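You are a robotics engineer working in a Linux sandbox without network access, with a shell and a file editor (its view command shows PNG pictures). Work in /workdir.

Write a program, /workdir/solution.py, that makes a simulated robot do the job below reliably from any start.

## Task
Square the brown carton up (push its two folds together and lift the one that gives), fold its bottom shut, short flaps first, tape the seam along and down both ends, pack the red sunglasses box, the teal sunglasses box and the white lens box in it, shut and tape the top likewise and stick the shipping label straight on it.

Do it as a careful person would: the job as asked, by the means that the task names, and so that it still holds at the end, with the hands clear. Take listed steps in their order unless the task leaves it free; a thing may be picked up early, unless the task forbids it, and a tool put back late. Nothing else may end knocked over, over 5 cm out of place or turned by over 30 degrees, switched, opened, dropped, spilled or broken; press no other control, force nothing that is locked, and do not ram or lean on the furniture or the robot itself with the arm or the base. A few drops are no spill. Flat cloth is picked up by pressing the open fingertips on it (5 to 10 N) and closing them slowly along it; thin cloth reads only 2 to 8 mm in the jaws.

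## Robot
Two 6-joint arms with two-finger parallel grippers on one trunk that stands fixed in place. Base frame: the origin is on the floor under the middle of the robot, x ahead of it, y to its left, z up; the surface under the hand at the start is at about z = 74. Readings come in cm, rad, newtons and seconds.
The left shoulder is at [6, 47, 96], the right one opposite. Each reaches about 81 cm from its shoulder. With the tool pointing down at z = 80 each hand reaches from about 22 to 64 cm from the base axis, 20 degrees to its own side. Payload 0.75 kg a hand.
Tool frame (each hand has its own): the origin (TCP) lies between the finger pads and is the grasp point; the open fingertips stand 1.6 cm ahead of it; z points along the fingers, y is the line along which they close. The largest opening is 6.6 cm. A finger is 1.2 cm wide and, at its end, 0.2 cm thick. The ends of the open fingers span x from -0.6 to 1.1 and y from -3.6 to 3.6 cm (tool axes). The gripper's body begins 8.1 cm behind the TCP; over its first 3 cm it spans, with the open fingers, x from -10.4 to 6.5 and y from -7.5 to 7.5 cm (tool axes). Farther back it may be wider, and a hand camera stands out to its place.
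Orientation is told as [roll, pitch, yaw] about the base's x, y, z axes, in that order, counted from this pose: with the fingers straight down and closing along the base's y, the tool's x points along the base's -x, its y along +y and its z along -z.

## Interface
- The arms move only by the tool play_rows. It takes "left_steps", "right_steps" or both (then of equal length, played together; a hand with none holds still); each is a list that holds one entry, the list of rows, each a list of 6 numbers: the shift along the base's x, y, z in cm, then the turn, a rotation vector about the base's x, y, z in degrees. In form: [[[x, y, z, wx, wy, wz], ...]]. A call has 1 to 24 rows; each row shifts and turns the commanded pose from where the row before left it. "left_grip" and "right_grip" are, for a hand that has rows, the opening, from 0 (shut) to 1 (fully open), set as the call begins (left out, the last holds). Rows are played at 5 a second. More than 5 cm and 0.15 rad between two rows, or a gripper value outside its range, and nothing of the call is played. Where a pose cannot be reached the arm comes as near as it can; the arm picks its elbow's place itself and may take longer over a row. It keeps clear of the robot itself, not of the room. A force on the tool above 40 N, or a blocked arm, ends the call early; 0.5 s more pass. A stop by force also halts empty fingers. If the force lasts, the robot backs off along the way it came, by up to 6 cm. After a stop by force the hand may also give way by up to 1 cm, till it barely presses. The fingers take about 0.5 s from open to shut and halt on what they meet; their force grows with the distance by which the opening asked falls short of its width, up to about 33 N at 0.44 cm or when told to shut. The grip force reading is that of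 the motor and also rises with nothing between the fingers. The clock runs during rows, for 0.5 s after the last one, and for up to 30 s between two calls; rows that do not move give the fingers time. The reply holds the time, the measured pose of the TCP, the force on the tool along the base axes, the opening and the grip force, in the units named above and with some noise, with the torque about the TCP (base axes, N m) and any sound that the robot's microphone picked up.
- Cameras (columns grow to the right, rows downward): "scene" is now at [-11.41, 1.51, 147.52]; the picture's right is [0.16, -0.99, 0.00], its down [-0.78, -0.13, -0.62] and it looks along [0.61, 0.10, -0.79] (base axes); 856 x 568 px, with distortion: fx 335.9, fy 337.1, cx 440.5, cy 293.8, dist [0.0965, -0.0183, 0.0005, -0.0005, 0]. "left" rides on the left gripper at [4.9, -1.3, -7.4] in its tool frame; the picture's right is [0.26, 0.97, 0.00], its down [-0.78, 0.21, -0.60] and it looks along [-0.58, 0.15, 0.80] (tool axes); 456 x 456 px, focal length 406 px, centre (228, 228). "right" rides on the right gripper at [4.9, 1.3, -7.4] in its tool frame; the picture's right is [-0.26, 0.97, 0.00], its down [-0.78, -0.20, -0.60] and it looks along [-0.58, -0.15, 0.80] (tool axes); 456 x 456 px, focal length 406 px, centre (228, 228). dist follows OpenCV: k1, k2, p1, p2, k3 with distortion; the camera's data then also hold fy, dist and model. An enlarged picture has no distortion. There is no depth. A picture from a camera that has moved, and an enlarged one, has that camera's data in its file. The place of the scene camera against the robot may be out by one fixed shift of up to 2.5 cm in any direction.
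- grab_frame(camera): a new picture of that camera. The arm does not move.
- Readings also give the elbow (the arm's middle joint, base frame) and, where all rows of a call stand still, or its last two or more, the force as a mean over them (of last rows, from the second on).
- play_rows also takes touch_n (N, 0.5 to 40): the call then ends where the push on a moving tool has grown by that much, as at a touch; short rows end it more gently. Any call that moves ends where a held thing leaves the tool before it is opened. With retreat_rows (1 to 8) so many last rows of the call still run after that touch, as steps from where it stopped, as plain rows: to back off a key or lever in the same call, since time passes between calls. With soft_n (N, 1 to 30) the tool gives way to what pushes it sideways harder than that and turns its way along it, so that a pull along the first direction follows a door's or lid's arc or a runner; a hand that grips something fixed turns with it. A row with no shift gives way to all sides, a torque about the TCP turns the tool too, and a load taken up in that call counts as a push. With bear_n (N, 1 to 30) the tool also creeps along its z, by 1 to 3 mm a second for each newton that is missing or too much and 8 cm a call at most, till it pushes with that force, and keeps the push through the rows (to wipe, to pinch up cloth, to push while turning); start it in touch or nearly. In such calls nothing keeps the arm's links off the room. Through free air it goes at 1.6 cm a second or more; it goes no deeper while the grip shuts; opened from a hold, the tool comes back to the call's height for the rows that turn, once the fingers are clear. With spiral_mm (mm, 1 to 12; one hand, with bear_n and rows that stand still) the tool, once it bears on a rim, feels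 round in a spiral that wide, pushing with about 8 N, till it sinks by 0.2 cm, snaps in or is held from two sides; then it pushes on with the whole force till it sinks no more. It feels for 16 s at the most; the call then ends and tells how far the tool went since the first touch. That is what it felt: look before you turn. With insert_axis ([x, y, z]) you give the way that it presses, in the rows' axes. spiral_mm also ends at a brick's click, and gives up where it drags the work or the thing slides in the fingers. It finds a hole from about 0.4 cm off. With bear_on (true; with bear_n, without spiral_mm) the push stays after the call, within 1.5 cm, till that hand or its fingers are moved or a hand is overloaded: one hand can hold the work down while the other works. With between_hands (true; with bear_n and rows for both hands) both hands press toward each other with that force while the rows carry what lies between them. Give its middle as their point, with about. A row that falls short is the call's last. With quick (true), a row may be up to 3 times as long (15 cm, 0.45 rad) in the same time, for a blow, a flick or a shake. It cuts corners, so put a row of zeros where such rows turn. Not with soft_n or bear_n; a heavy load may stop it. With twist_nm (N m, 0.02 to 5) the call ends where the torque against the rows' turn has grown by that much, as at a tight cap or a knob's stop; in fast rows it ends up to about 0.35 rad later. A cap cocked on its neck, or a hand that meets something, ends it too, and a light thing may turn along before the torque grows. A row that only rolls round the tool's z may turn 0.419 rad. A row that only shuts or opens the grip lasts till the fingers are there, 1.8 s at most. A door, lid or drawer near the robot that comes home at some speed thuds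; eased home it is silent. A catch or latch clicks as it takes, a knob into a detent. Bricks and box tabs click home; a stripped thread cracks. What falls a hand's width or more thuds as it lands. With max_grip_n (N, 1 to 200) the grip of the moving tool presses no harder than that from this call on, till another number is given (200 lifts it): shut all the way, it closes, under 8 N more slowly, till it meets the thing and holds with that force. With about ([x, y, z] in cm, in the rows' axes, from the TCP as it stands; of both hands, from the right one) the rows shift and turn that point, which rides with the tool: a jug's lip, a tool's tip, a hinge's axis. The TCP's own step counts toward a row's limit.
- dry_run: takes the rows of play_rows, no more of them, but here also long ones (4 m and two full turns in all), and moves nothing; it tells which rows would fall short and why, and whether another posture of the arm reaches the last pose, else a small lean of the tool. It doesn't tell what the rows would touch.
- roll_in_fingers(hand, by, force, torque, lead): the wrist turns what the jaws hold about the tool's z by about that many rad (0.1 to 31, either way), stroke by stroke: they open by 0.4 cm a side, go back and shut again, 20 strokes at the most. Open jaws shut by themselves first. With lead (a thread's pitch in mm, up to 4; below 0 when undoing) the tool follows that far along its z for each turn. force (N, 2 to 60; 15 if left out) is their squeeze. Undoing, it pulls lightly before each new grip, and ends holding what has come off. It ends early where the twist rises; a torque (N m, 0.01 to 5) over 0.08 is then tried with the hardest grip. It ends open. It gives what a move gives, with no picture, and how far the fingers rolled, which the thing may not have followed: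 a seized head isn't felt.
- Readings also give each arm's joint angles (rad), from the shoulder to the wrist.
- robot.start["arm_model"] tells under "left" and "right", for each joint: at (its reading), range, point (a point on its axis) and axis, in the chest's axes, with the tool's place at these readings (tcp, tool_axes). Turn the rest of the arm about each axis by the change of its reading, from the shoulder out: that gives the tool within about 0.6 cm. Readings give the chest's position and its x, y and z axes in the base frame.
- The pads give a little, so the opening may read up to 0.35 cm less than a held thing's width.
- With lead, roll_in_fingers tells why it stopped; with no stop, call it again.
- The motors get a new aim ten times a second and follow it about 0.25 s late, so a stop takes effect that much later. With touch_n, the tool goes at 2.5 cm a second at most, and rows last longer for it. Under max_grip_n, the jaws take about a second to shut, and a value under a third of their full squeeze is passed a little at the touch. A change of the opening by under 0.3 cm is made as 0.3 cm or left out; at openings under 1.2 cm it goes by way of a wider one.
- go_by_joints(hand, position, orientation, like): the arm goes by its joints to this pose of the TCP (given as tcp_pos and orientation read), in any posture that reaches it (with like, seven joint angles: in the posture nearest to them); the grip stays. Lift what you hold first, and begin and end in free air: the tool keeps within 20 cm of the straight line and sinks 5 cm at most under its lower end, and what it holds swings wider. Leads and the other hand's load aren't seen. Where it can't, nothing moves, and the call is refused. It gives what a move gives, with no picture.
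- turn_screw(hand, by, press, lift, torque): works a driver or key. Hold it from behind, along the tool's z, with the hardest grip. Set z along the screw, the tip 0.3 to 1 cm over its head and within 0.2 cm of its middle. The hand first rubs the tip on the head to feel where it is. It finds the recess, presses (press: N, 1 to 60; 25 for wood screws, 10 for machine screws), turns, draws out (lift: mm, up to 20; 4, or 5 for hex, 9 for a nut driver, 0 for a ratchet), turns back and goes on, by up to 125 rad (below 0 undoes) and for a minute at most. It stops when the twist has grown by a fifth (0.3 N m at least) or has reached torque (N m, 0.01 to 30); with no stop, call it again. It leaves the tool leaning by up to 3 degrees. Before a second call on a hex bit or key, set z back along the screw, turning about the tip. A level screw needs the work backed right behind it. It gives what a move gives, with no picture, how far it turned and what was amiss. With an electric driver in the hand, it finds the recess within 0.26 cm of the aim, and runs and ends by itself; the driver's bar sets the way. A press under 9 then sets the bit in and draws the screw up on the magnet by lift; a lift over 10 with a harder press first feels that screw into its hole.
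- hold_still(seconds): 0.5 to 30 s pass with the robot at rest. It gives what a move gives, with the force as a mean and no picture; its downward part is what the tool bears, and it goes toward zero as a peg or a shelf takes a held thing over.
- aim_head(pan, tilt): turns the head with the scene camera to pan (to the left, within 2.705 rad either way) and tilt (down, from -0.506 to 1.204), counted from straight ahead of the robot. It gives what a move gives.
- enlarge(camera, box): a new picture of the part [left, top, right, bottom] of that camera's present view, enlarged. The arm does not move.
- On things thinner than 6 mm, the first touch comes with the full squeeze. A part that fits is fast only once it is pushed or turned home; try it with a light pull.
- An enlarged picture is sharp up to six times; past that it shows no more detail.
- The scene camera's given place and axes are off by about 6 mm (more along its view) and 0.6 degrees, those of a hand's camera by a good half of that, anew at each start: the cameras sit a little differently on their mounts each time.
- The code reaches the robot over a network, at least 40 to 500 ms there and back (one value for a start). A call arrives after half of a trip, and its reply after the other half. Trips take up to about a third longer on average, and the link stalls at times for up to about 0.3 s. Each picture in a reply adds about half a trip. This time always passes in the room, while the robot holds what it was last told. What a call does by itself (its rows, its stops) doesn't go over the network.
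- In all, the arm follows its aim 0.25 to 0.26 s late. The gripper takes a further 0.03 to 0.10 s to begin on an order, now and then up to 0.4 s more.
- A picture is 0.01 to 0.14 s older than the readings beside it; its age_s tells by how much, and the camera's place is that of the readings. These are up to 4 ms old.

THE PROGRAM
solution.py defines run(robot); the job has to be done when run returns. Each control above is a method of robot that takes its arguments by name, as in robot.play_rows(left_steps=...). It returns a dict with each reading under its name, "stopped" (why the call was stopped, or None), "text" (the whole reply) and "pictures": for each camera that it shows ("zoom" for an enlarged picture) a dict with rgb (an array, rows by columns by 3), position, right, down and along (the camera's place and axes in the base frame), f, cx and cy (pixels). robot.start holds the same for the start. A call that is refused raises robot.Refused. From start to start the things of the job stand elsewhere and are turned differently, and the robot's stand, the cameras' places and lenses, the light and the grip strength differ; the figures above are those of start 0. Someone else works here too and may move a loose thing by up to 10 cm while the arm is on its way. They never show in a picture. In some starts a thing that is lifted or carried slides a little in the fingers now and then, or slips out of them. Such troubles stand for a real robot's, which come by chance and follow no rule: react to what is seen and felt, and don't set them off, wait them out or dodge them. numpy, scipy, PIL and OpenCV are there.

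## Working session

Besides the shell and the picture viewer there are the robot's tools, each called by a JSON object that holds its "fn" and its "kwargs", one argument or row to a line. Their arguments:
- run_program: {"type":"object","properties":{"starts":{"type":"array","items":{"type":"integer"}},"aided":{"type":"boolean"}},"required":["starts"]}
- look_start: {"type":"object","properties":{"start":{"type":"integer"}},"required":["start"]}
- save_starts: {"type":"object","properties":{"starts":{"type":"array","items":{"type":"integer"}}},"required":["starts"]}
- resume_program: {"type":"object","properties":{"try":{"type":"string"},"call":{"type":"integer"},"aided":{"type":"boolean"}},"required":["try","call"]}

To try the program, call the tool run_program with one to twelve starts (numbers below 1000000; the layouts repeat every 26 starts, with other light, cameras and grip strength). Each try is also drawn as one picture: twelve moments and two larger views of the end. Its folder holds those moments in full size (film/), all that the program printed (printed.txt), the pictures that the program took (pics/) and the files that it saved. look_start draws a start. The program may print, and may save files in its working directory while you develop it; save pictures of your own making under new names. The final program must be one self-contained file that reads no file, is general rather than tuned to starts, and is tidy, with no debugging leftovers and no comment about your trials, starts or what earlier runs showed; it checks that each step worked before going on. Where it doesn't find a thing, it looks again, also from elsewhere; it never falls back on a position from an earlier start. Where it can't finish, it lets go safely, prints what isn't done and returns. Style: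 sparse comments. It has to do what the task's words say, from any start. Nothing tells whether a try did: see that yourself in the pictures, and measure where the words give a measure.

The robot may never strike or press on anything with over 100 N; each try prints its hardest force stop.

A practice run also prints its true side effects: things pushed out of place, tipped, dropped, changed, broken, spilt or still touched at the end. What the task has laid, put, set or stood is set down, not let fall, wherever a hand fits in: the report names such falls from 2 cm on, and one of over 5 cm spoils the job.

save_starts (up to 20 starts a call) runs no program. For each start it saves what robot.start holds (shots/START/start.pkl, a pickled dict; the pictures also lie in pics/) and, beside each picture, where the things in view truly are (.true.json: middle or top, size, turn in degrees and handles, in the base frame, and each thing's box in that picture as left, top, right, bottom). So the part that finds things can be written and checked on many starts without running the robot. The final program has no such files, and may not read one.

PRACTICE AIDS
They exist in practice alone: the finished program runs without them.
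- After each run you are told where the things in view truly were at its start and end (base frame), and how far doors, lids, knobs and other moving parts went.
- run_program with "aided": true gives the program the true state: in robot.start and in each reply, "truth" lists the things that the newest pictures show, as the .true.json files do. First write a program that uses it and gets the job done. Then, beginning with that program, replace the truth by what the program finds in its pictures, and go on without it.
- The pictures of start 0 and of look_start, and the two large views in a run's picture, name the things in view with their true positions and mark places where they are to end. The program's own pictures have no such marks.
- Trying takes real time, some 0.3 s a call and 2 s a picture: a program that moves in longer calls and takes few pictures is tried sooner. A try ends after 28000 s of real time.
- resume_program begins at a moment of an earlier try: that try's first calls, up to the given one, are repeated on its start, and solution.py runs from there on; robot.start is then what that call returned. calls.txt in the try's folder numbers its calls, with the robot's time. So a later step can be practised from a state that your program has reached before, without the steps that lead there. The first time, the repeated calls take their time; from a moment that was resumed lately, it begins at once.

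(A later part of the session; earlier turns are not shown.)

```bash
cd /workdir && cat src/80_run.py && cat src/70_label.py
```

```text
    # ------------------------------------------------------------ the steps: each looks, does what is missing and tells when all is done

    def showings(self, side, view):
        """Varied poses in which the shut fingertips stand out against the table, in an order that is quick to go through."""
        dice, found = np.random.default_rng(0), []
        blocks = self.around() + [block((50, 0, TABLE), np.eye(3), (70, 200, 19))]
        dark = ndimage.maximum_filter(blur(view.colour("black"), 1), int(7 * view.pixels_per_cm(vec(40, 0, TABLE))))
        for _ in range(4000):
            p = dice.uniform((24, -60, 86), (50, 25, 102))
            ray, z = unit(p - view.origin), leaning(dice.uniform(-180, 180), dice.uniform(10, 90))[:, 2]
            behind = view.on_plane(view.project(p), TABLE)
            if abs(z @ ray) > cos(45) or view.at(dark, p) > 0.7 or behind[0] > self.near + 46 or not 4 < self.edge - behind[1] < 116:
                continue
            for pose in (tip(p, tool(z, k * np.cross(z, ray))) for k in (1, -1)):
                balls, q = arm_balls(side, *pose)[6:], postures(side, *pose)[0][0]
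                d = balls[:, :3] - p
                hiding = (d @ ray < 0) & (np.linalg.norm(np.cross(d, ray), axis=1) < balls[:, 3] + 2.5)
                if not hiding.any() and margin(side, [pose], q)[0] > 20 and merit(side, [pose], blocks, floor=1.5) > 1.5:
                    found.append((q[3], pose))
                    break
            if len(found) == 14:
                break
        return [pose for _, pose in sorted(found, key=lambda f: f[0])], blocks

    def calibrate(self):
        rig = self.rig
        rig.state = rig.robot.aim_head(pan=0.0, tilt=0.9)
        self.rest()
        self.near, self.edge = self.eye.table()
        view = self.eye.scene()
        for side in SIDES:
            poses, blocks = self.showings(side, view)
            for pose in poses:
                try:
                    rig.travel(side, [pose], blocks, 0)
                except NoWay:
                    continue
                self.eye.fingertips(side)
            self.rest(side)
        if min(sum(s[0] == side for s in self.eye.sightings) for side in SIDES) < 5:
            raise Trouble("the fingertips aren't to be seen")
        self.eye.calibrate()
        self.near, self.edge = self.eye.table()
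        return True

    def look(self):
        self.rest()
        mishaps = [Carton.lying(PLACE, -90, 90 if self.taped else 20, self.taped > 0), station(ON_BOTTOM if self.taped else ON_FLAPS)]
        self.carton = self.eye.carton(self.carton or Carton.lying(PLACE, -90, 2), self.seen + mishaps[:1 + len(self.seen)])
        self.seen = [self.carton]
        return self.carton

    def off(self, goal):
        K = self.carton
        return norm(level(K.middle - goal.middle, 0)) + abs(wrap(K.yaw - goal.yaw, 180)) / 4

    def prepare(self):
        K = self.look()
        self.find_gun()
        self.find_label()
        self.find_boxes()
        goal = self.flat_spot()
        if self.make_room(goal):
            return False
        if norm(level(goal.centre - K.middle, 0)) < 1:
            return True
        self.shift_flat(goal)

    def stand(self):
        K = self.look()
        if K.up[2] > 0.5:
            return True
        if K.corner < 65:
            self.open_up(0.33)
            self.carton = K = self.eye.carton(self.carton)
        if K.corner >= 14:
            self.stand_up([Carton(vec(max(38, self.near + 13), y, ON_FLAPS), heading(yaw), corner=45) for y, yaw in ((-5, -62), (-7, -50), (-2, -76), (-5, -76))])

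    def shut(self):
        K = self.look()
        goal, cramped, self.cramped = station(K.middle[2]), self.cramped, False
        short, long = ([K.flaps[kind, k] for k in (-1, 1)] for kind in ("short", "long"))
        if K.lies:
            self.turn_over() if self.taped else self.stand()
        elif max(short) < 20 and (abs(K.corner - 90) > 4 or self.off(goal) > 3.5 - 2 * cramped):
            self.square(goal)
        elif self.off(goal) > 7 - 5 * cramped:
            self.shift(goal)
        elif min(short) < 22:
            self.fold()
        elif min(short) < 66 and max(long) < 25 and self.done.count("tuck") < 2:
            self.tuck(134 if K.middle[2] == ON_FLAPS else 127)
        elif min(long) < 25 and "press" not in self.done:
            self.bend_long([k for k in (-1, 1) if K.flaps["long", k] < 25], max(long) < 25)
        elif self.done.count("press") < 1 + (min(long) < 42):
            self.press_long()
        else:
            return True

    def tape(self):
        K = self.look()
        stroke, goal, cramped, self.cramped = Stroke(self.eye, K), station(K.middle[2]), self.cramped, False
        found = self.tape_seen(stroke)
        if found.all():
            self.taped += 1
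            return True
        if found[:12].sum() < 4:
            if self.off(goal) > 2 and (cramped or roomiest("right", stroke.path())[0] < 10):
                return self.shift(goal)
            if self.done[-1:] == ["tape"]:
                return self.press_long()
        self.take_gun()
        self.done.append("tape")
        self.lay_tape(stroke)
        self.return_gun()

    def turn_over(self):
        K, P = self.look(), self.packing_place
        if K.middle[2] == ON_BOTTOM:
            return True
        if K.middle[2] == ON_FLAPS:
            return self.tip_over()
        W = station(ON_BOTTOM)
        self.stand_up([Carton(P.middle + t * (W.middle - P.middle), heading(P.yaw + t * wrap(W.yaw - P.yaw, 180))) for t in (0, 0.3, 0.6, 1)])

    def fill(self):
        K = self.look()
        if self.off(self.packing_place) > 3 and len(self.packed) < len(BOXES):
            return self.square(self.packing_place)
        if set(BOXES) - set(self.items):
            self.packed = self.eye.inside(self.peek("left", K.middle, far=28), K)
            self.rest()
        missing = [name for name in BOXES if name not in self.packed]
        if not missing:
            return True
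        self.find_boxes()
        try:
            self.pack(missing[0], LANES[missing[0]])
        except NoWay:
            if missing[0] not in self.items:
                raise
            self.park(missing[0], self.work_zones())

    def stick(self):
        K = self.look()
        label = self.eye.label_on(K)
        if label:
            self.rub_label(label)
            return True
        self.find_label()
        goal = self.label_place(-1)
        self.lay_label(goal, self.take_label(self.label, goal))

    def let_go(self):
        """Puts down what the hands hold and takes them away."""
        rig = self.rig
        if "gun" not in self.items and rig.gap("right") > 1:
            rig.nudge("right", 8 * EZ, speed=5)
            self.return_gun()
        for side in SIDES:
            rig.grip(side, max(3.0, min(OPEN, rig.gap(side) + 2)))
            rig.load[side] = np.zeros((0, 4))
        self.rest()

    def persist(self, step, rounds):
        troubles = 0
        for _ in range(rounds):
            try:
                mark(self, step.__name__)
                if step():
                    return self.done.clear()
            except Trouble as trouble:
                print("%s: %s" % (step.__name__, trouble))
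                note("TROUBLE", self.rig.robot.n, trouble)
                troubles, self.cramped = troubles + 1, isinstance(trouble, NoWay)
                if troubles > TROUBLES:
                    raise
                self.let_go()
        raise Trouble("it doesn't come right")

    def steps(self):
        return [("find the hands in the camera's view", self.calibrate, 2), ("make room for the work", self.prepare, 12), ("square the carton up", self.stand, 6),
                ("fold the bottom shut", self.shut, 14), ("tape the bottom", self.tape, 12),
                ("turn the carton over", self.turn_over, 6), ("pack the boxes", self.fill, 14),
                ("fold the top shut", self.shut, 14), ("tape the top", self.tape, 12), ("stick the label on", self.stick, 6)]

    # ------------------------------------------------------------ the label

    def label_place(self, k):
        """On one of the long top flaps, along the seam."""
        K = self.carton
        goal = Item(K.top, K.yaw + 180 * (cos(K.yaw - SEAM) > 0), LABEL)
        goal.centre = K.top + 4.0 * k * goal.axes[:, 1]
        return goal

    def pressing(self, goal, others=None):
        options = []
        for lean, aside, q in product((10, 20, 30, 40), range(-30, 31, 15), (1, -1)):
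            R = tool(-cos(lean) * EZ - sin(lean) * goal.axes[:, 0] + sin(aside) * goal.axes[:, 1], q * goal.axes[:, 1])
            options.append((abs(lean - 20) / 60 + abs(aside) / 20, [tip(goal.at(x, 0, z), R) for x, z in ((4, 7), (2.5, 0), (-4.5, 0))]))
        return self.plan("right", options, self.around("carton"), 4.0, others)

    def take_label(self, label, goal):
        """Pinches the label's free end and draws it off the feeder. Gives the hand's turn against the label."""
        rig, way = self.rig, label.axes[:, 0]
        grip = level(label.at(-4.6, 0, 0), LABEL_HEIGHT)
        options = []
        for aside, q, dip in product((0, -15, 15, -30, 30), (1, -1), (18, 25)):
            hold = tool(heading(aside), q * EZ)
            R = label.axes @ turn(EY, dip) @ hold
            path = [tip(grip - back * way + up * EZ, R) for back, up in ((5, 8), (4, 0), (0, 0), (4, 3), (8, 10))]
            path += [tip(goal.at(-4.4, 0, z), goal.axes @ turn(EY, 30) @ hold) for z in (14, 0)]
            options.append((abs(aside) / 30 + dip / 50, path, hold, (aside, q, dip)))
        path, hold, _ = self.plan("left", options, self.around("carton"), 3.0)
        self.enter("left", path, 3.5)
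        rig.move({"left": path[1]}, speed=6)
        rig.settle("left", path[1][0])
        rig.nudge("left", 4 * way, speed=4)
        rig.grip("left", 0, max_grip_n=200)
        self.eye.show("pinched", grip, 9)
        rig.move({"left": path[3:5]}, speed=3)
        return hold

    def lay_label(self, goal, hold):
        """Lets the label's far end down first, and holds that while the finger comes off the glue."""
        rig, way = self.rig, goal.axes[:, 0]

        def held(droop):
            return tip(goal.at(5.6 - 10 * cos(droop), 0, 10 * sin(droop)), goal.axes @ turn(EY, 30) @ hold)

        press = self.pressing(goal, [arm_balls("left", *held(8), 3.0)] * 2 + [arm_balls("left", *REST["left"])])
        self.approach({"left": [shifted(held(45), 6 * EZ), held(5)]}, None)
        rig.move({"left": shifted(held(45), 2.5 * EZ)}, speed=4)
        rig.settle("left", held(45)[0] + 2.5 * EZ)
        lag = level(rig.aim["left"][0] - held(45)[0], 0)
        rig.move({"left": [shifted(held(t), lag) for t in (45, 32, 20, 10)]}, speed=2.5)
        self.enter("right", press, 4.0)
        rig.move({"right": shifted(press[1], 2 * EZ)}, speed=5)
        rig.touch("right", -4 * EZ)
        rig.nudge("right", -1.6 * EZ, speed=3)
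        self.eye.show("pressed", goal.centre, 10)
        rig.grip("left", 1.5)
        rig.nudge("left", -4.5 * way, speed=2)
        self.eye.show("left", goal.centre, 10)
        rig.nudge("left", -3 * way + 6 * EZ, speed=6)
        rig.nudge("right", 7 * EZ, speed=6)

    def rub_label(self, label):
        rig, press = self.rig, self.pressing(label)
        self.approach({"right": press}, 4.0)
        rig.move({"right": tip(label.at(4.5, 0, 2), press[1][1])}, speed=6)
        rig.touch("right", -4 * EZ)
        depth = rig.tip("right")[2] - label.centre[2] - 1.5
        rig.move({"right": [tip(label.at(x, 0, depth + z), press[1][1]) for x in np.linspace(4.5, -4.5, 5) for z in (3.5, 0, 0, 3.5)]}, speed=4)
        rig.nudge("right", 5 * EZ)
```

```bash
cd /workdir && cat src/10_core.py
```

```text
"""Squares up a carton, shuts and tapes it, packs it and labels it. Lengths are in cm, angles in degrees."""
from itertools import product

import cv2
import numpy as np
from scipy import ndimage
from scipy.optimize import least_squares, minimize
from scipy.spatial.transform import Rotation

TABLE, TABLE_DEPTH = 74.0, 70.0
EX, EY, EZ = np.eye(3)
DOWN = np.diag([-1.0, 1.0, -1.0])
SIDES = ("left", "right")
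OPEN = 6.6


class Trouble(Exception):
    """A step did not work."""


class NoWay(Trouble):
    """An arm can't get there."""


class Slipped(Trouble):
    """What a hand held has left it."""


# ---------------------------------------------------------------- geometry

def vec(*v):
    return np.array(v, float)


def norm(v):
    return float(np.linalg.norm(v))


def unit(v):
    return np.asarray(v, float) / (norm(v) + 1e-12)


def sin(deg):
    return np.sin(np.radians(deg))


def cos(deg):
    return np.cos(np.radians(deg))


def spin(w):
    return cv2.Rodrigues(np.radians(np.asarray(w, float)))[0]


def turn(axis, deg):
    return spin(unit(axis) * deg)


def rotvec(R):
    return np.degrees(Rotation.from_matrix(R).as_rotvec())


def wrap(a, period=360.0):
    return (a + period / 2) % period - period / 2


def heading(deg):
    return vec(cos(deg), sin(deg), 0)


def azimuth(v):
    return float(np.degrees(np.arctan2(v[1], v[0])))


def level(p, z):
    return vec(p[0], p[1], z)


def tool(z, y):
    """Tool axes with the fingers along z, closing as nearly as possible along y."""
    z = unit(z)
    y = unit(y - z * np.dot(y, z))
    return np.column_stack([np.cross(y, z), y, z])


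def leaning(yaw, lean, roll=0.0):
    """Fingers down, leaning toward the heading yaw; without roll the hand camera is below."""
    return turn(EZ, yaw) @ turn(EY, -lean) @ DOWN @ turn(EZ, roll)


def tip(p, R):
    """The pose that puts the fingertips at p."""
    return p - 1.6 * R[:, 2], R


def shifted(pose, d):
    return pose[0] + d, pose[1]


def backed(pose, d):
    return shifted(pose, -d * pose[1][:, 2])


def between(path, cm=3.0, deg=6.0):
    yield path[0]
    for (p, R), (q, S) in zip(path, path[1:]):
        w = rotvec(S @ R.T)
        n = int(max(norm(q - p) / cm, norm(w) / deg)) + 1
        for t in np.arange(1, n + 1) / n:
            yield p + t * (q - p), spin(t * w) @ R


# ---------------------------------------------------------------- the arms

SHOULDER = {"left": vec(6, 47, 96), "right": vec(6, -47, 96)}
UPPER, FORE, HAND, CRANK = 30.594, 30.0, 20.0, 11.31
LIMITS = np.array([[-175, 175], [-104, 70], [16, 178], [-175, 175], [-105, 126], [-175, 175]], float)
SENSE = {"left": vec(-1, 1, 1, -1, 1, -1), "right": np.ones(6)}
FLANGE = np.array([[0, 0, -1.0], [0, 1, 0], [1, 0, 0]])


def elbow(side, q):
    return SHOULDER[side] + UPPER * (heading(q[0]) * sin(q[1] + CRANK) + EZ * cos(q[1] + CRANK))


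def forearm(q):
    return turn(EZ, q[0]) @ turn(EY, q[1] + q[2] - 90)


def reached(side, q):
    F = forearm(q)
    R = F @ turn(EX, q[3]) @ turn(EY, q[4]) @ turn(EX, q[5]) @ FLANGE.T
    return elbow(side, q) + FORE * F[:, 0] + HAND * R[:, 2], R


def postures(side, p, R):
    """The two elbow-up sets of joint angles of a pose, and the reach that is left."""
    w = p - HAND * R[:, 2] - SHOULDER[side]
    d = norm(w)
    bend = np.degrees(np.arccos(np.clip((d * d - UPPER ** 2 - FORE ** 2) / (2 * UPPER * FORE), -1, 1)))
    upper = np.degrees(np.arctan2(np.hypot(w[0], w[1]), w[2]) - np.arctan2(FORE * sin(bend), UPPER + FORE * cos(bend)))
    arm = [azimuth(w), upper - CRANK, bend + CRANK]
    M = forearm(arm).T @ R @ FLANGE
    a, b, c = np.degrees([np.arctan2(M[1, 0], -M[2, 0]), np.arccos(np.clip(M[0, 0], -1, 1)), np.arctan2(M[0, 1], M[0, 2])])
    return [vec(*arm, a, b, c), vec(*arm, wrap(a + 180), -b, wrap(c + 180))], UPPER + FORE - d


def within(side, p, R):
    """The pose itself, or the nearest that the arm reaches."""
    w = p - HAND * R[:, 2] - SHOULDER[side]
    return p - unit(w) * max(0.0, norm(w) - UPPER - FORE + 0.5), R


def margin(side, path, q):
    """The least room that the joints keep along a path begun in the posture q, and the last posture."""
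    least = 90.0
    for p, R in between(path):
        both, spare = postures(side, p, R)
        both = [q + wrap(c - q) for c in both]
        step = [np.abs(c - q)[3:].sum() for c in both]
        q = both[int(np.argmin(step))]
        least = min(least, (q - LIMITS[:, 0]).min(), (LIMITS[:, 1] - q).min(), 10 * (spare - 0.4), 110 - min(step), abs(q[4]))
    return least, q


def roomiest(side, path):
    """The most room that a path can be followed with, and the posture to begin it in."""
    return max(((margin(side, path, q)[0], q) for q in postures(side, *path[0])[0]), key=lambda m: m[0])


def arm_balls(side, p, R, gap=0.0, tips=False):
    """Hand and forearm as balls (x, y, z, radius); the last two centimetres of the fingers only with tips."""
    finger = [(0.3, 0.7)] * tips + [(3.2, 0.9), (5.3, 1.4), (7.6, 1.8)]
    hand = [(-0.1 * d, k * (gap / 2 + 0.8 * r), 1.6 - d, r) for k in (-1, 1) for d, r in finger]
    hand += [(x, y, -9.8, 1.8) for x in (-0.7, 0.7) for y in (-5.7, -2.9, 0, 2.9, 5.7)]
    hand += [(x, y, -10.2, 2.0) for x in (-8.4, -5.4) for y in (-0.6, 0.6)]
    hand += [(4.9, -1.3 if side == "left" else 1.3, -8.0, 1.7), (0, 0, -13.5, 3.4), (0, 0, -17, 3.4), (0, 0, -20.5, 3.6)]
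    balls = np.array(hand)
    balls[:, :3] = p + balls[:, :3] @ R.T
    fore = np.linspace(p - HAND * R[:, 2], elbow(side, postures(side, p, R)[0][0]), 6)[1:]
    return np.vstack([balls, np.c_[fore, np.full(5, 3.4)]])


def block(centre, axes, size):
    return np.asarray(centre, float), np.asarray(axes, float), np.asarray(size, float) / 2


STAND = [block((-13, 0, 41.7), np.eye(3), (60, 200, 83.4))] + [block(p - 6 * EZ, np.eye(3), (13, 13, 16)) for p in SHOULDER.values()]


def distance(points, box):
    centre, axes, half = box
    d = np.abs((points - centre) @ axes) - half
    return np.linalg.norm(np.maximum(d, 0), axis=-1) + np.minimum(d.max(-1), 0)


def clearance(balls, blocks, other=None):
    least = (balls[:, 2] - balls[:, 3]).min() - TABLE + 0.8
    for box in blocks:
        least = min(least, (distance(balls[:, :3], box) - balls[:, 3]).min())
    if other is not None:
        apart = np.linalg.norm(balls[:, None, :3] - other[:, :3], axis=2) - balls[:, None, 3] - other[:, 3]
        least = min(least, apart.min() - 2.0)
    return least


def merit(side, path, blocks, gap=0.0, others=None, floor=-9.0):
    """How well a path suits an arm, up to 2: the lesser of its clearance and a tenth of its joints' room."""
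    least = min(2.0, *(postures(side, p, R)[1] - 0.4 for p, R in path))
    for i, (p, R) in enumerate(path):
        if least < floor:
            return least
        other = None if others is None else others[min(i, len(others) - 1)]
        least = min(least, clearance(arm_balls(side, p, R, gap), blocks, other))
    return least if least < floor else min(least, roomiest(side, path)[0] / 10)


def choose(side, options, blocks, gap=0.0, others=None):
    """Of the options (cost, path, anything), the one whose merit exceeds its cost most; its merit comes first."""
    best, score = None, -np.inf
    for option in sorted(options, key=lambda o: o[0]):
        if 2.0 - option[0] <= score:
            break
        m = merit(side, option[1], blocks, gap, others, score + option[0])
        if m - option[0] > score:
            best, score = (m, *option[1:]), m - option[0]
    return best


class Rig:
    """Moves the arms. Readings and orders are in the motors' terms; all else is corrected for the joints' offsets."""

    def __init__(self, robot):
        self.robot, self.state = robot, robot.start
        self.order, self.lost = {s: self.reading(s) for s in SIDES}, set()
        self.offsets = dict.fromkeys(SIDES, np.zeros(6))
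        self.load = dict.fromkeys(SIDES, np.zeros((0, 4)))

    def reading(self, side):
        R = Rotation.from_euler("xyz", self.state[side + "_orientation"]).as_matrix() @ DOWN
        return vec(*self.state[side + "_tcp_pos"]), R

    def angles(self, side, pose):
        return postures(side, *pose)[0][int(self.joints(side)[4] < 0)]

    def corrected(self, side, pose, way=1):
        return reached(side, self.angles(side, pose) + way * self.offsets[side])

    def pose(self, side):
        return self.corrected(side, self.reading(side))

    @property
    def aim(self):
        return {s: self.corrected(s, self.order[s]) for s in SIDES}

    def tip(self, side):
        p, R = self.pose(side)
        return p + 1.6 * R[:, 2]

    def force(self, side):
        return vec(*self.state[side + "_wrist_force"])

    def gap(self, side):
        return self.state[side + "_finger_gap"]

    def joints(self, side):
        q = np.degrees(np.delete(self.state[side + "_joint angles"], 2))
        return q * SENSE[side] + self.offsets[side]

    def balls(self, side, pose=None, gap=None, tips=False):
        """An arm and what it holds, as it stands or at a pose."""
        p, R = pose or self.pose(side)
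        load = np.c_[p + self.load[side][:, :3] @ R.T, self.load[side][:, 3]]
        return np.vstack([arm_balls(side, p, R, self.gap(side) if gap is None else gap, tips), load])

    def move(self, paths, speed=12.0, turning=35.0, gaps=None, **options):
        """Follows a pose or a list of poses with each hand named. With touch_n it tells whether it was stopped."""
        paths = {s: p if isinstance(p, list) else [p] for s, p in paths.items()}
        rows, at = {s: [] for s in paths}, dict(self.order)
        for k in range(max(map(len, paths.values()))):
            legs = {}
            for s, path in paths.items():
                p, R = self.corrected(s, within(s, *path[min(k, len(path) - 1)]), -1)
                legs[s], at[s] = np.r_[p - at[s][0], rotvec(R @ at[s][1].T)], (p, R)
            seconds = max(max(norm(d[:3]) / speed, norm(d[3:]) / turning) for d in legs.values())
            n = max(1, int(np.ceil(5 * seconds - 1e-6)))
            for s, d in legs.items():
                rows[s] += [(d / n).tolist()] * n
        for i in range(0, max(map(len, rows.values())), 24):
            call = {s + "_steps": [r[i:i + 24]] for s, r in rows.items()}
            call.update({s + "_grip": float(np.clip(g / OPEN, 0, 1)) for s, g in (gaps or {}).items()})
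            self.state = self.robot.play_rows(**call, **options)
            stop, short = self.state["stopped"] or "", "out of reach" in self.state["text"]
            if "as much as was asked" in stop and not short:
                for s in paths:
                    (p, R), (q, S) = self.order[s], at[s]
                    t = (self.reading(s)[0] - p) @ (q - p) / (norm(q - p) ** 2 + 1e-9)
                    self.order[s] = p + t * (q - p), spin(t * rotvec(S @ R.T)) @ R
                self.lost.update(paths)
                return True
            if stop or short:
                self.order.update({s: self.reading(s) for s in paths})
                self.lost.update(paths)
                raise (Slipped if "left the tool" in stop else Trouble)(stop) if stop else NoWay("a pose is out of reach")
        self.order = at
        if "bear_n" in options:
            self.order.update({s: self.reading(s) for s in paths})
            self.lost.update(paths)
        return False

    def nudge(self, side, d, **options):
        return self.move({side: shifted(self.aim[side], d)}, **options)

    def grip(self, side, gap, **options):
        self.move({side: self.aim[side]}, gaps={side: gap}, **options)

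    def wait(self, seconds):
        self.state = self.robot.hold_still(seconds=seconds)

    def settle(self, side, p):
        """Takes up the lag that the joints' friction leaves."""
        lag = p - self.pose(side)[0]
        if norm(lag) > 0.15:
            self.nudge(side, lag * min(1.0, 1.5 / norm(lag)), speed=4)

    def touch(self, side, d, newtons=7):
        """Feels along d. Friction can pass for a touch, so a firmer push has to stop at the same place. Gives the fingertips' place."""
        end, way, last = self.tip(side) + d, unit(d), None
        for _ in range(12):
            left = (end - self.tip(side)) @ way
            if left < 0.1:
                return None
            if self.nudge(side, (left + 0.6 + (last is not None)) * way, speed=2, touch_n=newtons + 5 * (last is not None)):
                if last is not None and (self.tip(side) - last) @ way < 0.2:
                    break
                last = self.tip(side)
        return self.tip(side)

    def hop(self, side, q, halvings=3):
        p, R = reached(side, q - self.offsets[side])
        like = np.radians(np.insert((q - self.offsets[side]) * SENSE[side], 2, 0))
        try:
            self.state = self.robot.go_by_joints(hand=side, position=p.tolist(), like=like.tolist(),
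                                                 orientation=Rotation.from_matrix(R @ DOWN).as_euler("xyz").tolist())
        except self.robot.Refused as refusal:
            if not halvings:
                raise Trouble(str(refusal))
            self.hop(side, (self.joints(side) + q) / 2, halvings - 1)
            return self.hop(side, q, halvings - 1)
        if self.state["stopped"]:
            self.order[side] = self.reading(side)
            raise (Slipped if "left the tool" in self.state["stopped"] else Trouble)(self.state["stopped"])
        self.order[side] = p, R
        self.lost.discard(side)

    def travel(self, side, path, blocks, gap=None):
        """Goes through free air to the first pose of a path, in a posture that can follow the whole of it."""
        for _ in range(2):
            try:
                return self.route(side, path, blocks, gap)
            except NoWay:
                q = self.joints(side)
                q[1:3] += max(0, 40 - q[2]) * vec(-0.6, 1)
                self.hop(side, np.clip(q, LIMITS[:, 0] + 8, LIMITS[:, 1] - 8))
        self.route(side, path, blocks, gap)

    def route(self, side, path, blocks, gap):
        other = self.balls(SIDES[side == "left"])

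        def free(q):
            return clearance(self.balls(side, reached(side, q), gap, True), blocks, other)

        for _ in range(3):
            pose = self.pose(side)
            ways = [2.5 * way for way in (0 * EZ, EZ, -pose[1][:, 2])]
            rooms = [clearance(self.balls(side, shifted(pose, 2 * way), None, True), blocks, other) for way in ways]
            if rooms[0] > 1.2 or max(rooms) < rooms[0] + 0.5:
                break
            self.nudge(side, ways[int(np.argmax(rooms))], speed=8)
        now = self.joints(side)
        room, goal = roomiest(side, path)
        for q in postures(side, *path[0])[0]:
            if q[4] * now[4] > 0 and margin(side, path, q)[0] >= min(room, 20):
                goal = q
        gap = self.gap(side) if gap is None else gap
        if gap < self.gap(side) - 0.3 or gap > self.gap(side) + 0.3 and free(now) > 1:
            self.grip(side, gap)

        def steps(a, b):
            return np.linspace(a, b, int(np.abs((b - a) * [1.6, 1.6, 1.4, 1, 1, 0.8]).max() / 7) + 2)[1:]

        def raised(q, yaw, reach):
            return np.r_[yaw, postures(side, SHOULDER[side] + vec(reach, 0, 12), DOWN)[0][0][1:3], q[3:]]

        def lifted(q, height):
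            p, R = reached(side, q)
            both, spare = postures(side, p + height * EZ, R)
            return min((q + wrap(c - q) for c in both), key=lambda c: np.abs(c - q).sum())

        routes = [[goal]] if goal[4] * now[4] > 0 else []
        for height in (4, 8) if routes else ():
            route = [lifted(now, height), lifted(goal, height), goal]
            routes += [route] * all((LIMITS[:, 0] + 3 < q).all() and (q < LIMITS[:, 1] - 3).all() for q in route)
        for reach in (42, 34, 26):
            up, down = raised(now, now[0], reach), raised(goal, goal[0], reach)
            if goal[4] * now[4] > 0:
                routes += [[down, goal], [up, goal], [up, down, goal]]
            routes += [[up, raised(now, now[0] / 3, reach), raised(goal, now[0] / 3, reach), down, goal]]
        needed = min(3.0, free(now) - 0.3, free(goal) - 0.3)
        dice, fixed, score, best = np.random.default_rng(0), len(routes), min(needed, 0), None
        for i in range(fixed + 200):
            if i >= fixed:
                via = np.linspace(now, goal, 5)[1:4:2] + dice.normal(size=(2, 6)) * (14, 12, 12, 25, 12, 25)
                routes.append([*np.clip(via, LIMITS[:, 0] + 8, LIMITS[:, 1] - 8), goal])
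            least = needed
            for q in np.vstack([steps(a, b) for a, b in zip([now] + routes[i], routes[i])]):
                least = min(least, free(q))
                if least < score:
                    break
            else:
                score, best = least, routes[i]
            if best and (score >= needed or i >= fixed - 1 and score > 1):
                break
        if not best:
            raise NoWay("no free way for the %s arm" % side)
        route, poses = best, []
        pace = dict(speed=10, turning=20) if len(self.load[side]) else dict(speed=24, turning=42)
        for a, b in zip([now] + route, route):
            if a[4] * b[4] > 0 and min(abs(a[4]), abs(b[4])) > 12:
                poses += [reached(side, q) for q in steps(a, b)]
                continue
            if poses:
                self.move({side: poses}, **pace)
            poses = []
            self.hop(side, b)
        self.move({side: poses + [path[0]]}, **pace)
        if gap > self.gap(side) + 0.3:
            self.grip(side, gap)
        if side in self.lost and free(goal) > 1.5:
            self.hop(side, goal)
```

```bash
cd /workdir && cat tmp/off.py tmp/g6.py tmp/m1.py; cat nt.sh lg.sh b.sh
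```

```text
import sys, glob, pickle, json, time, types
exec("".join(open(f).read() for f in sorted(glob.glob('/workdir/src/[1-8]*.py'))))
np.set_printoptions(suppress=True,precision=1,linewidth=200,legacy="1.25")
sys.path.insert(0,'/workdir/tmp'); from fake import Fake
N=[]
def note(*a): N.append(a)
def mark(*a): pass
class Planned(Exception): pass
Eye.show=lambda *a,**k:None
def job(near=22,edge=40,k=1):
    j=Job(Fake(types.SimpleNamespace(**globals()),k)); j.near,j.edge=near,edge
    def stop(*a,**k): raise Planned()
    j.approach=stop; return j
def room(f,*a):
    N.clear()
    try: f(*a)
    except Planned: pass
    except NoWay: return N[-1][1] if N and N[-1][0]=='pair' else -9
    return N[-1][1] if N[-1][0]=='pair' else N[-1][2]
def back(o):
    if isinstance(o, tuple) and len(o) == 3 and isinstance(o[0], str) and o[0] == "obj":
        x = object.__new__(globals()[o[1]]); x.__dict__.update(o[2]); return x
    return {k: back(v) for k, v in o.items()} if isinstance(o, dict) else type(o)(map(back, o)) if type(o) in (tuple, list) else o
def from_mark(run,n):
    keep=pickle.load(open(glob.glob('/workdir/runs/%s*/mark_%d.pkl'%(run,n))[0],'rb')); j=job(); j.__dict__.update(back(keep['job'])); j.eye.__dict__.update(back(keep['eye'])); return j
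def put(j,side,q):
    f=j.rig.robot; f.put(side,*reached(side,vec(*q)),vec(*q)); j.rig.state=f.st; j.rig.order[side]=j.rig.reading(side)
exec(open('/workdir/tmp/off.py').read())
for H in (ON_FLAPS,ON_BOTTOM):
  for x,y,yaw in ((41,-14.3,-45),(38,-10.2,-43),(44,-14,-45),(41,-14,-52),(41,-14,-38)):
    j=job(26,40); K=Carton(vec(x,y,H),heading(yaw)); S=Stroke(j.rig,K); e=S.END; out=[]
    for X in (-13,-6,0,6,13):
        out.append(' '.join('%3d'%margin('right',[S.pose(X,0,1,r)],postures('right',*S.pose(X,0,1,r))[0][0])[0] for r in (100,90,80,70,55,40)))
    print(round(H),x,y,yaw,' | '.join(out))
exec(open('/workdir/tmp/off.py').read())
H=ON_FLAPS if sys.argv[1]=='b' else ON_BOTTOM
def C(x,y,yaw,s,l1,l2): return Carton(vec(x,y,H),heading(yaw),flaps=dict(zip(FLAPS,(s,s,l1,l2))))
def bend(j,which,w):
    N.clear()
    try: j.bend_long(which,w)
    except Planned: pass
    return max(min(n[2],n[3]) for n in N if len(n)==5)
for x in (38,41,44):
  for y in (-17,-14,-11):
    out=[]
    for yaw in (-55,-47,-39,-31):
        j=job(26,40); j.enter=lambda *a,**k:None; r=[]
        j.carton=C(x,y,yaw,0,0,0); r.append(room(j.fold))
        j.carton=C(x,y,yaw,48,0,0); r.append(room(j.tuck,134))
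        j.carton=C(x,y,yaw,78,0,0); r.append(bend(j,[-1,1],True))
        j.carton=C(x,y,yaw,86,0,39); r.append(bend(j,[-1],False))
        j.carton=C(x,y,yaw,86,41,38); r.append(room(j.press_long))
        r.append(roomiest('right',Stroke(j.rig,j.carton).path())[0]/10)
        out.append(' '.join('%3d'%min(20,max(-99,round(10*v))) for v in r))
    print(x,y,' | '.join(out),flush=True)
#!/bin/bash
# nt.sh run [from-call]
cd /workdir; for d in $(ls -d runs/$1*); do echo "== $d"; awk -v n=${2:-0} '/MARK/{on=($3>=n)} on||n==0' $d/notes.txt | grep -v -E "^ *(gun|sheet|box |calibrated|\[|show|moved|carton [0-9]|wide|reach|set down)" | sed 's/  */ /g; s/\[ /[/g; s/\. / /g; s/\.\]/]/g; s/ \]/]/g' | cut -c1-${W:-170} | awk '/MARK/{m=$3; next} {print (m?"@" m:"") $0; m=""}'; done
#!/bin/bash
# lg.sh from to [run]   (call numbers)
cd /workdir; d=${3:+$(ls -d runs/$3*|tail -1)}; d=${d:-$(ls -d runs/*|tail -1)}
awk -v a=$1 -v b=$2 '/^[0-9]/{n=$1} n>=a&&n<=b' $d/log.txt | sed 's/  */ /g; s/\[ /[/g; s/\. / /g; s/\.\]/]/g; s/ \]/]/g; s/play_ //; s/STOP stopped in row \([0-9]*\) ([a-z]* hand): the force on the tool changed.*/TOUCH/; s/; the commanded pose.*//' | tr -d "'" | cut -c1-${W:-150}
#!/bin/bash
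# b.sh [-r run mark] files...
cd /workdir
if [ "$1" = "-r" ]; then f=$(ls -d runs/$2*|tail -1)/mark_$3.pkl; shift 3; fi
cat src/[0-9]*.py $@ > solution.py
if [ -n "$f" ]; then echo "STATE = '$(base64 -w0 $f)'" >> solution.py; python3 -c "import pickle;print('resume','$f'.split('/')[1],pickle.load(open('$f','rb'))['n'])"; fi
python3 -m py_compile solution.py
```

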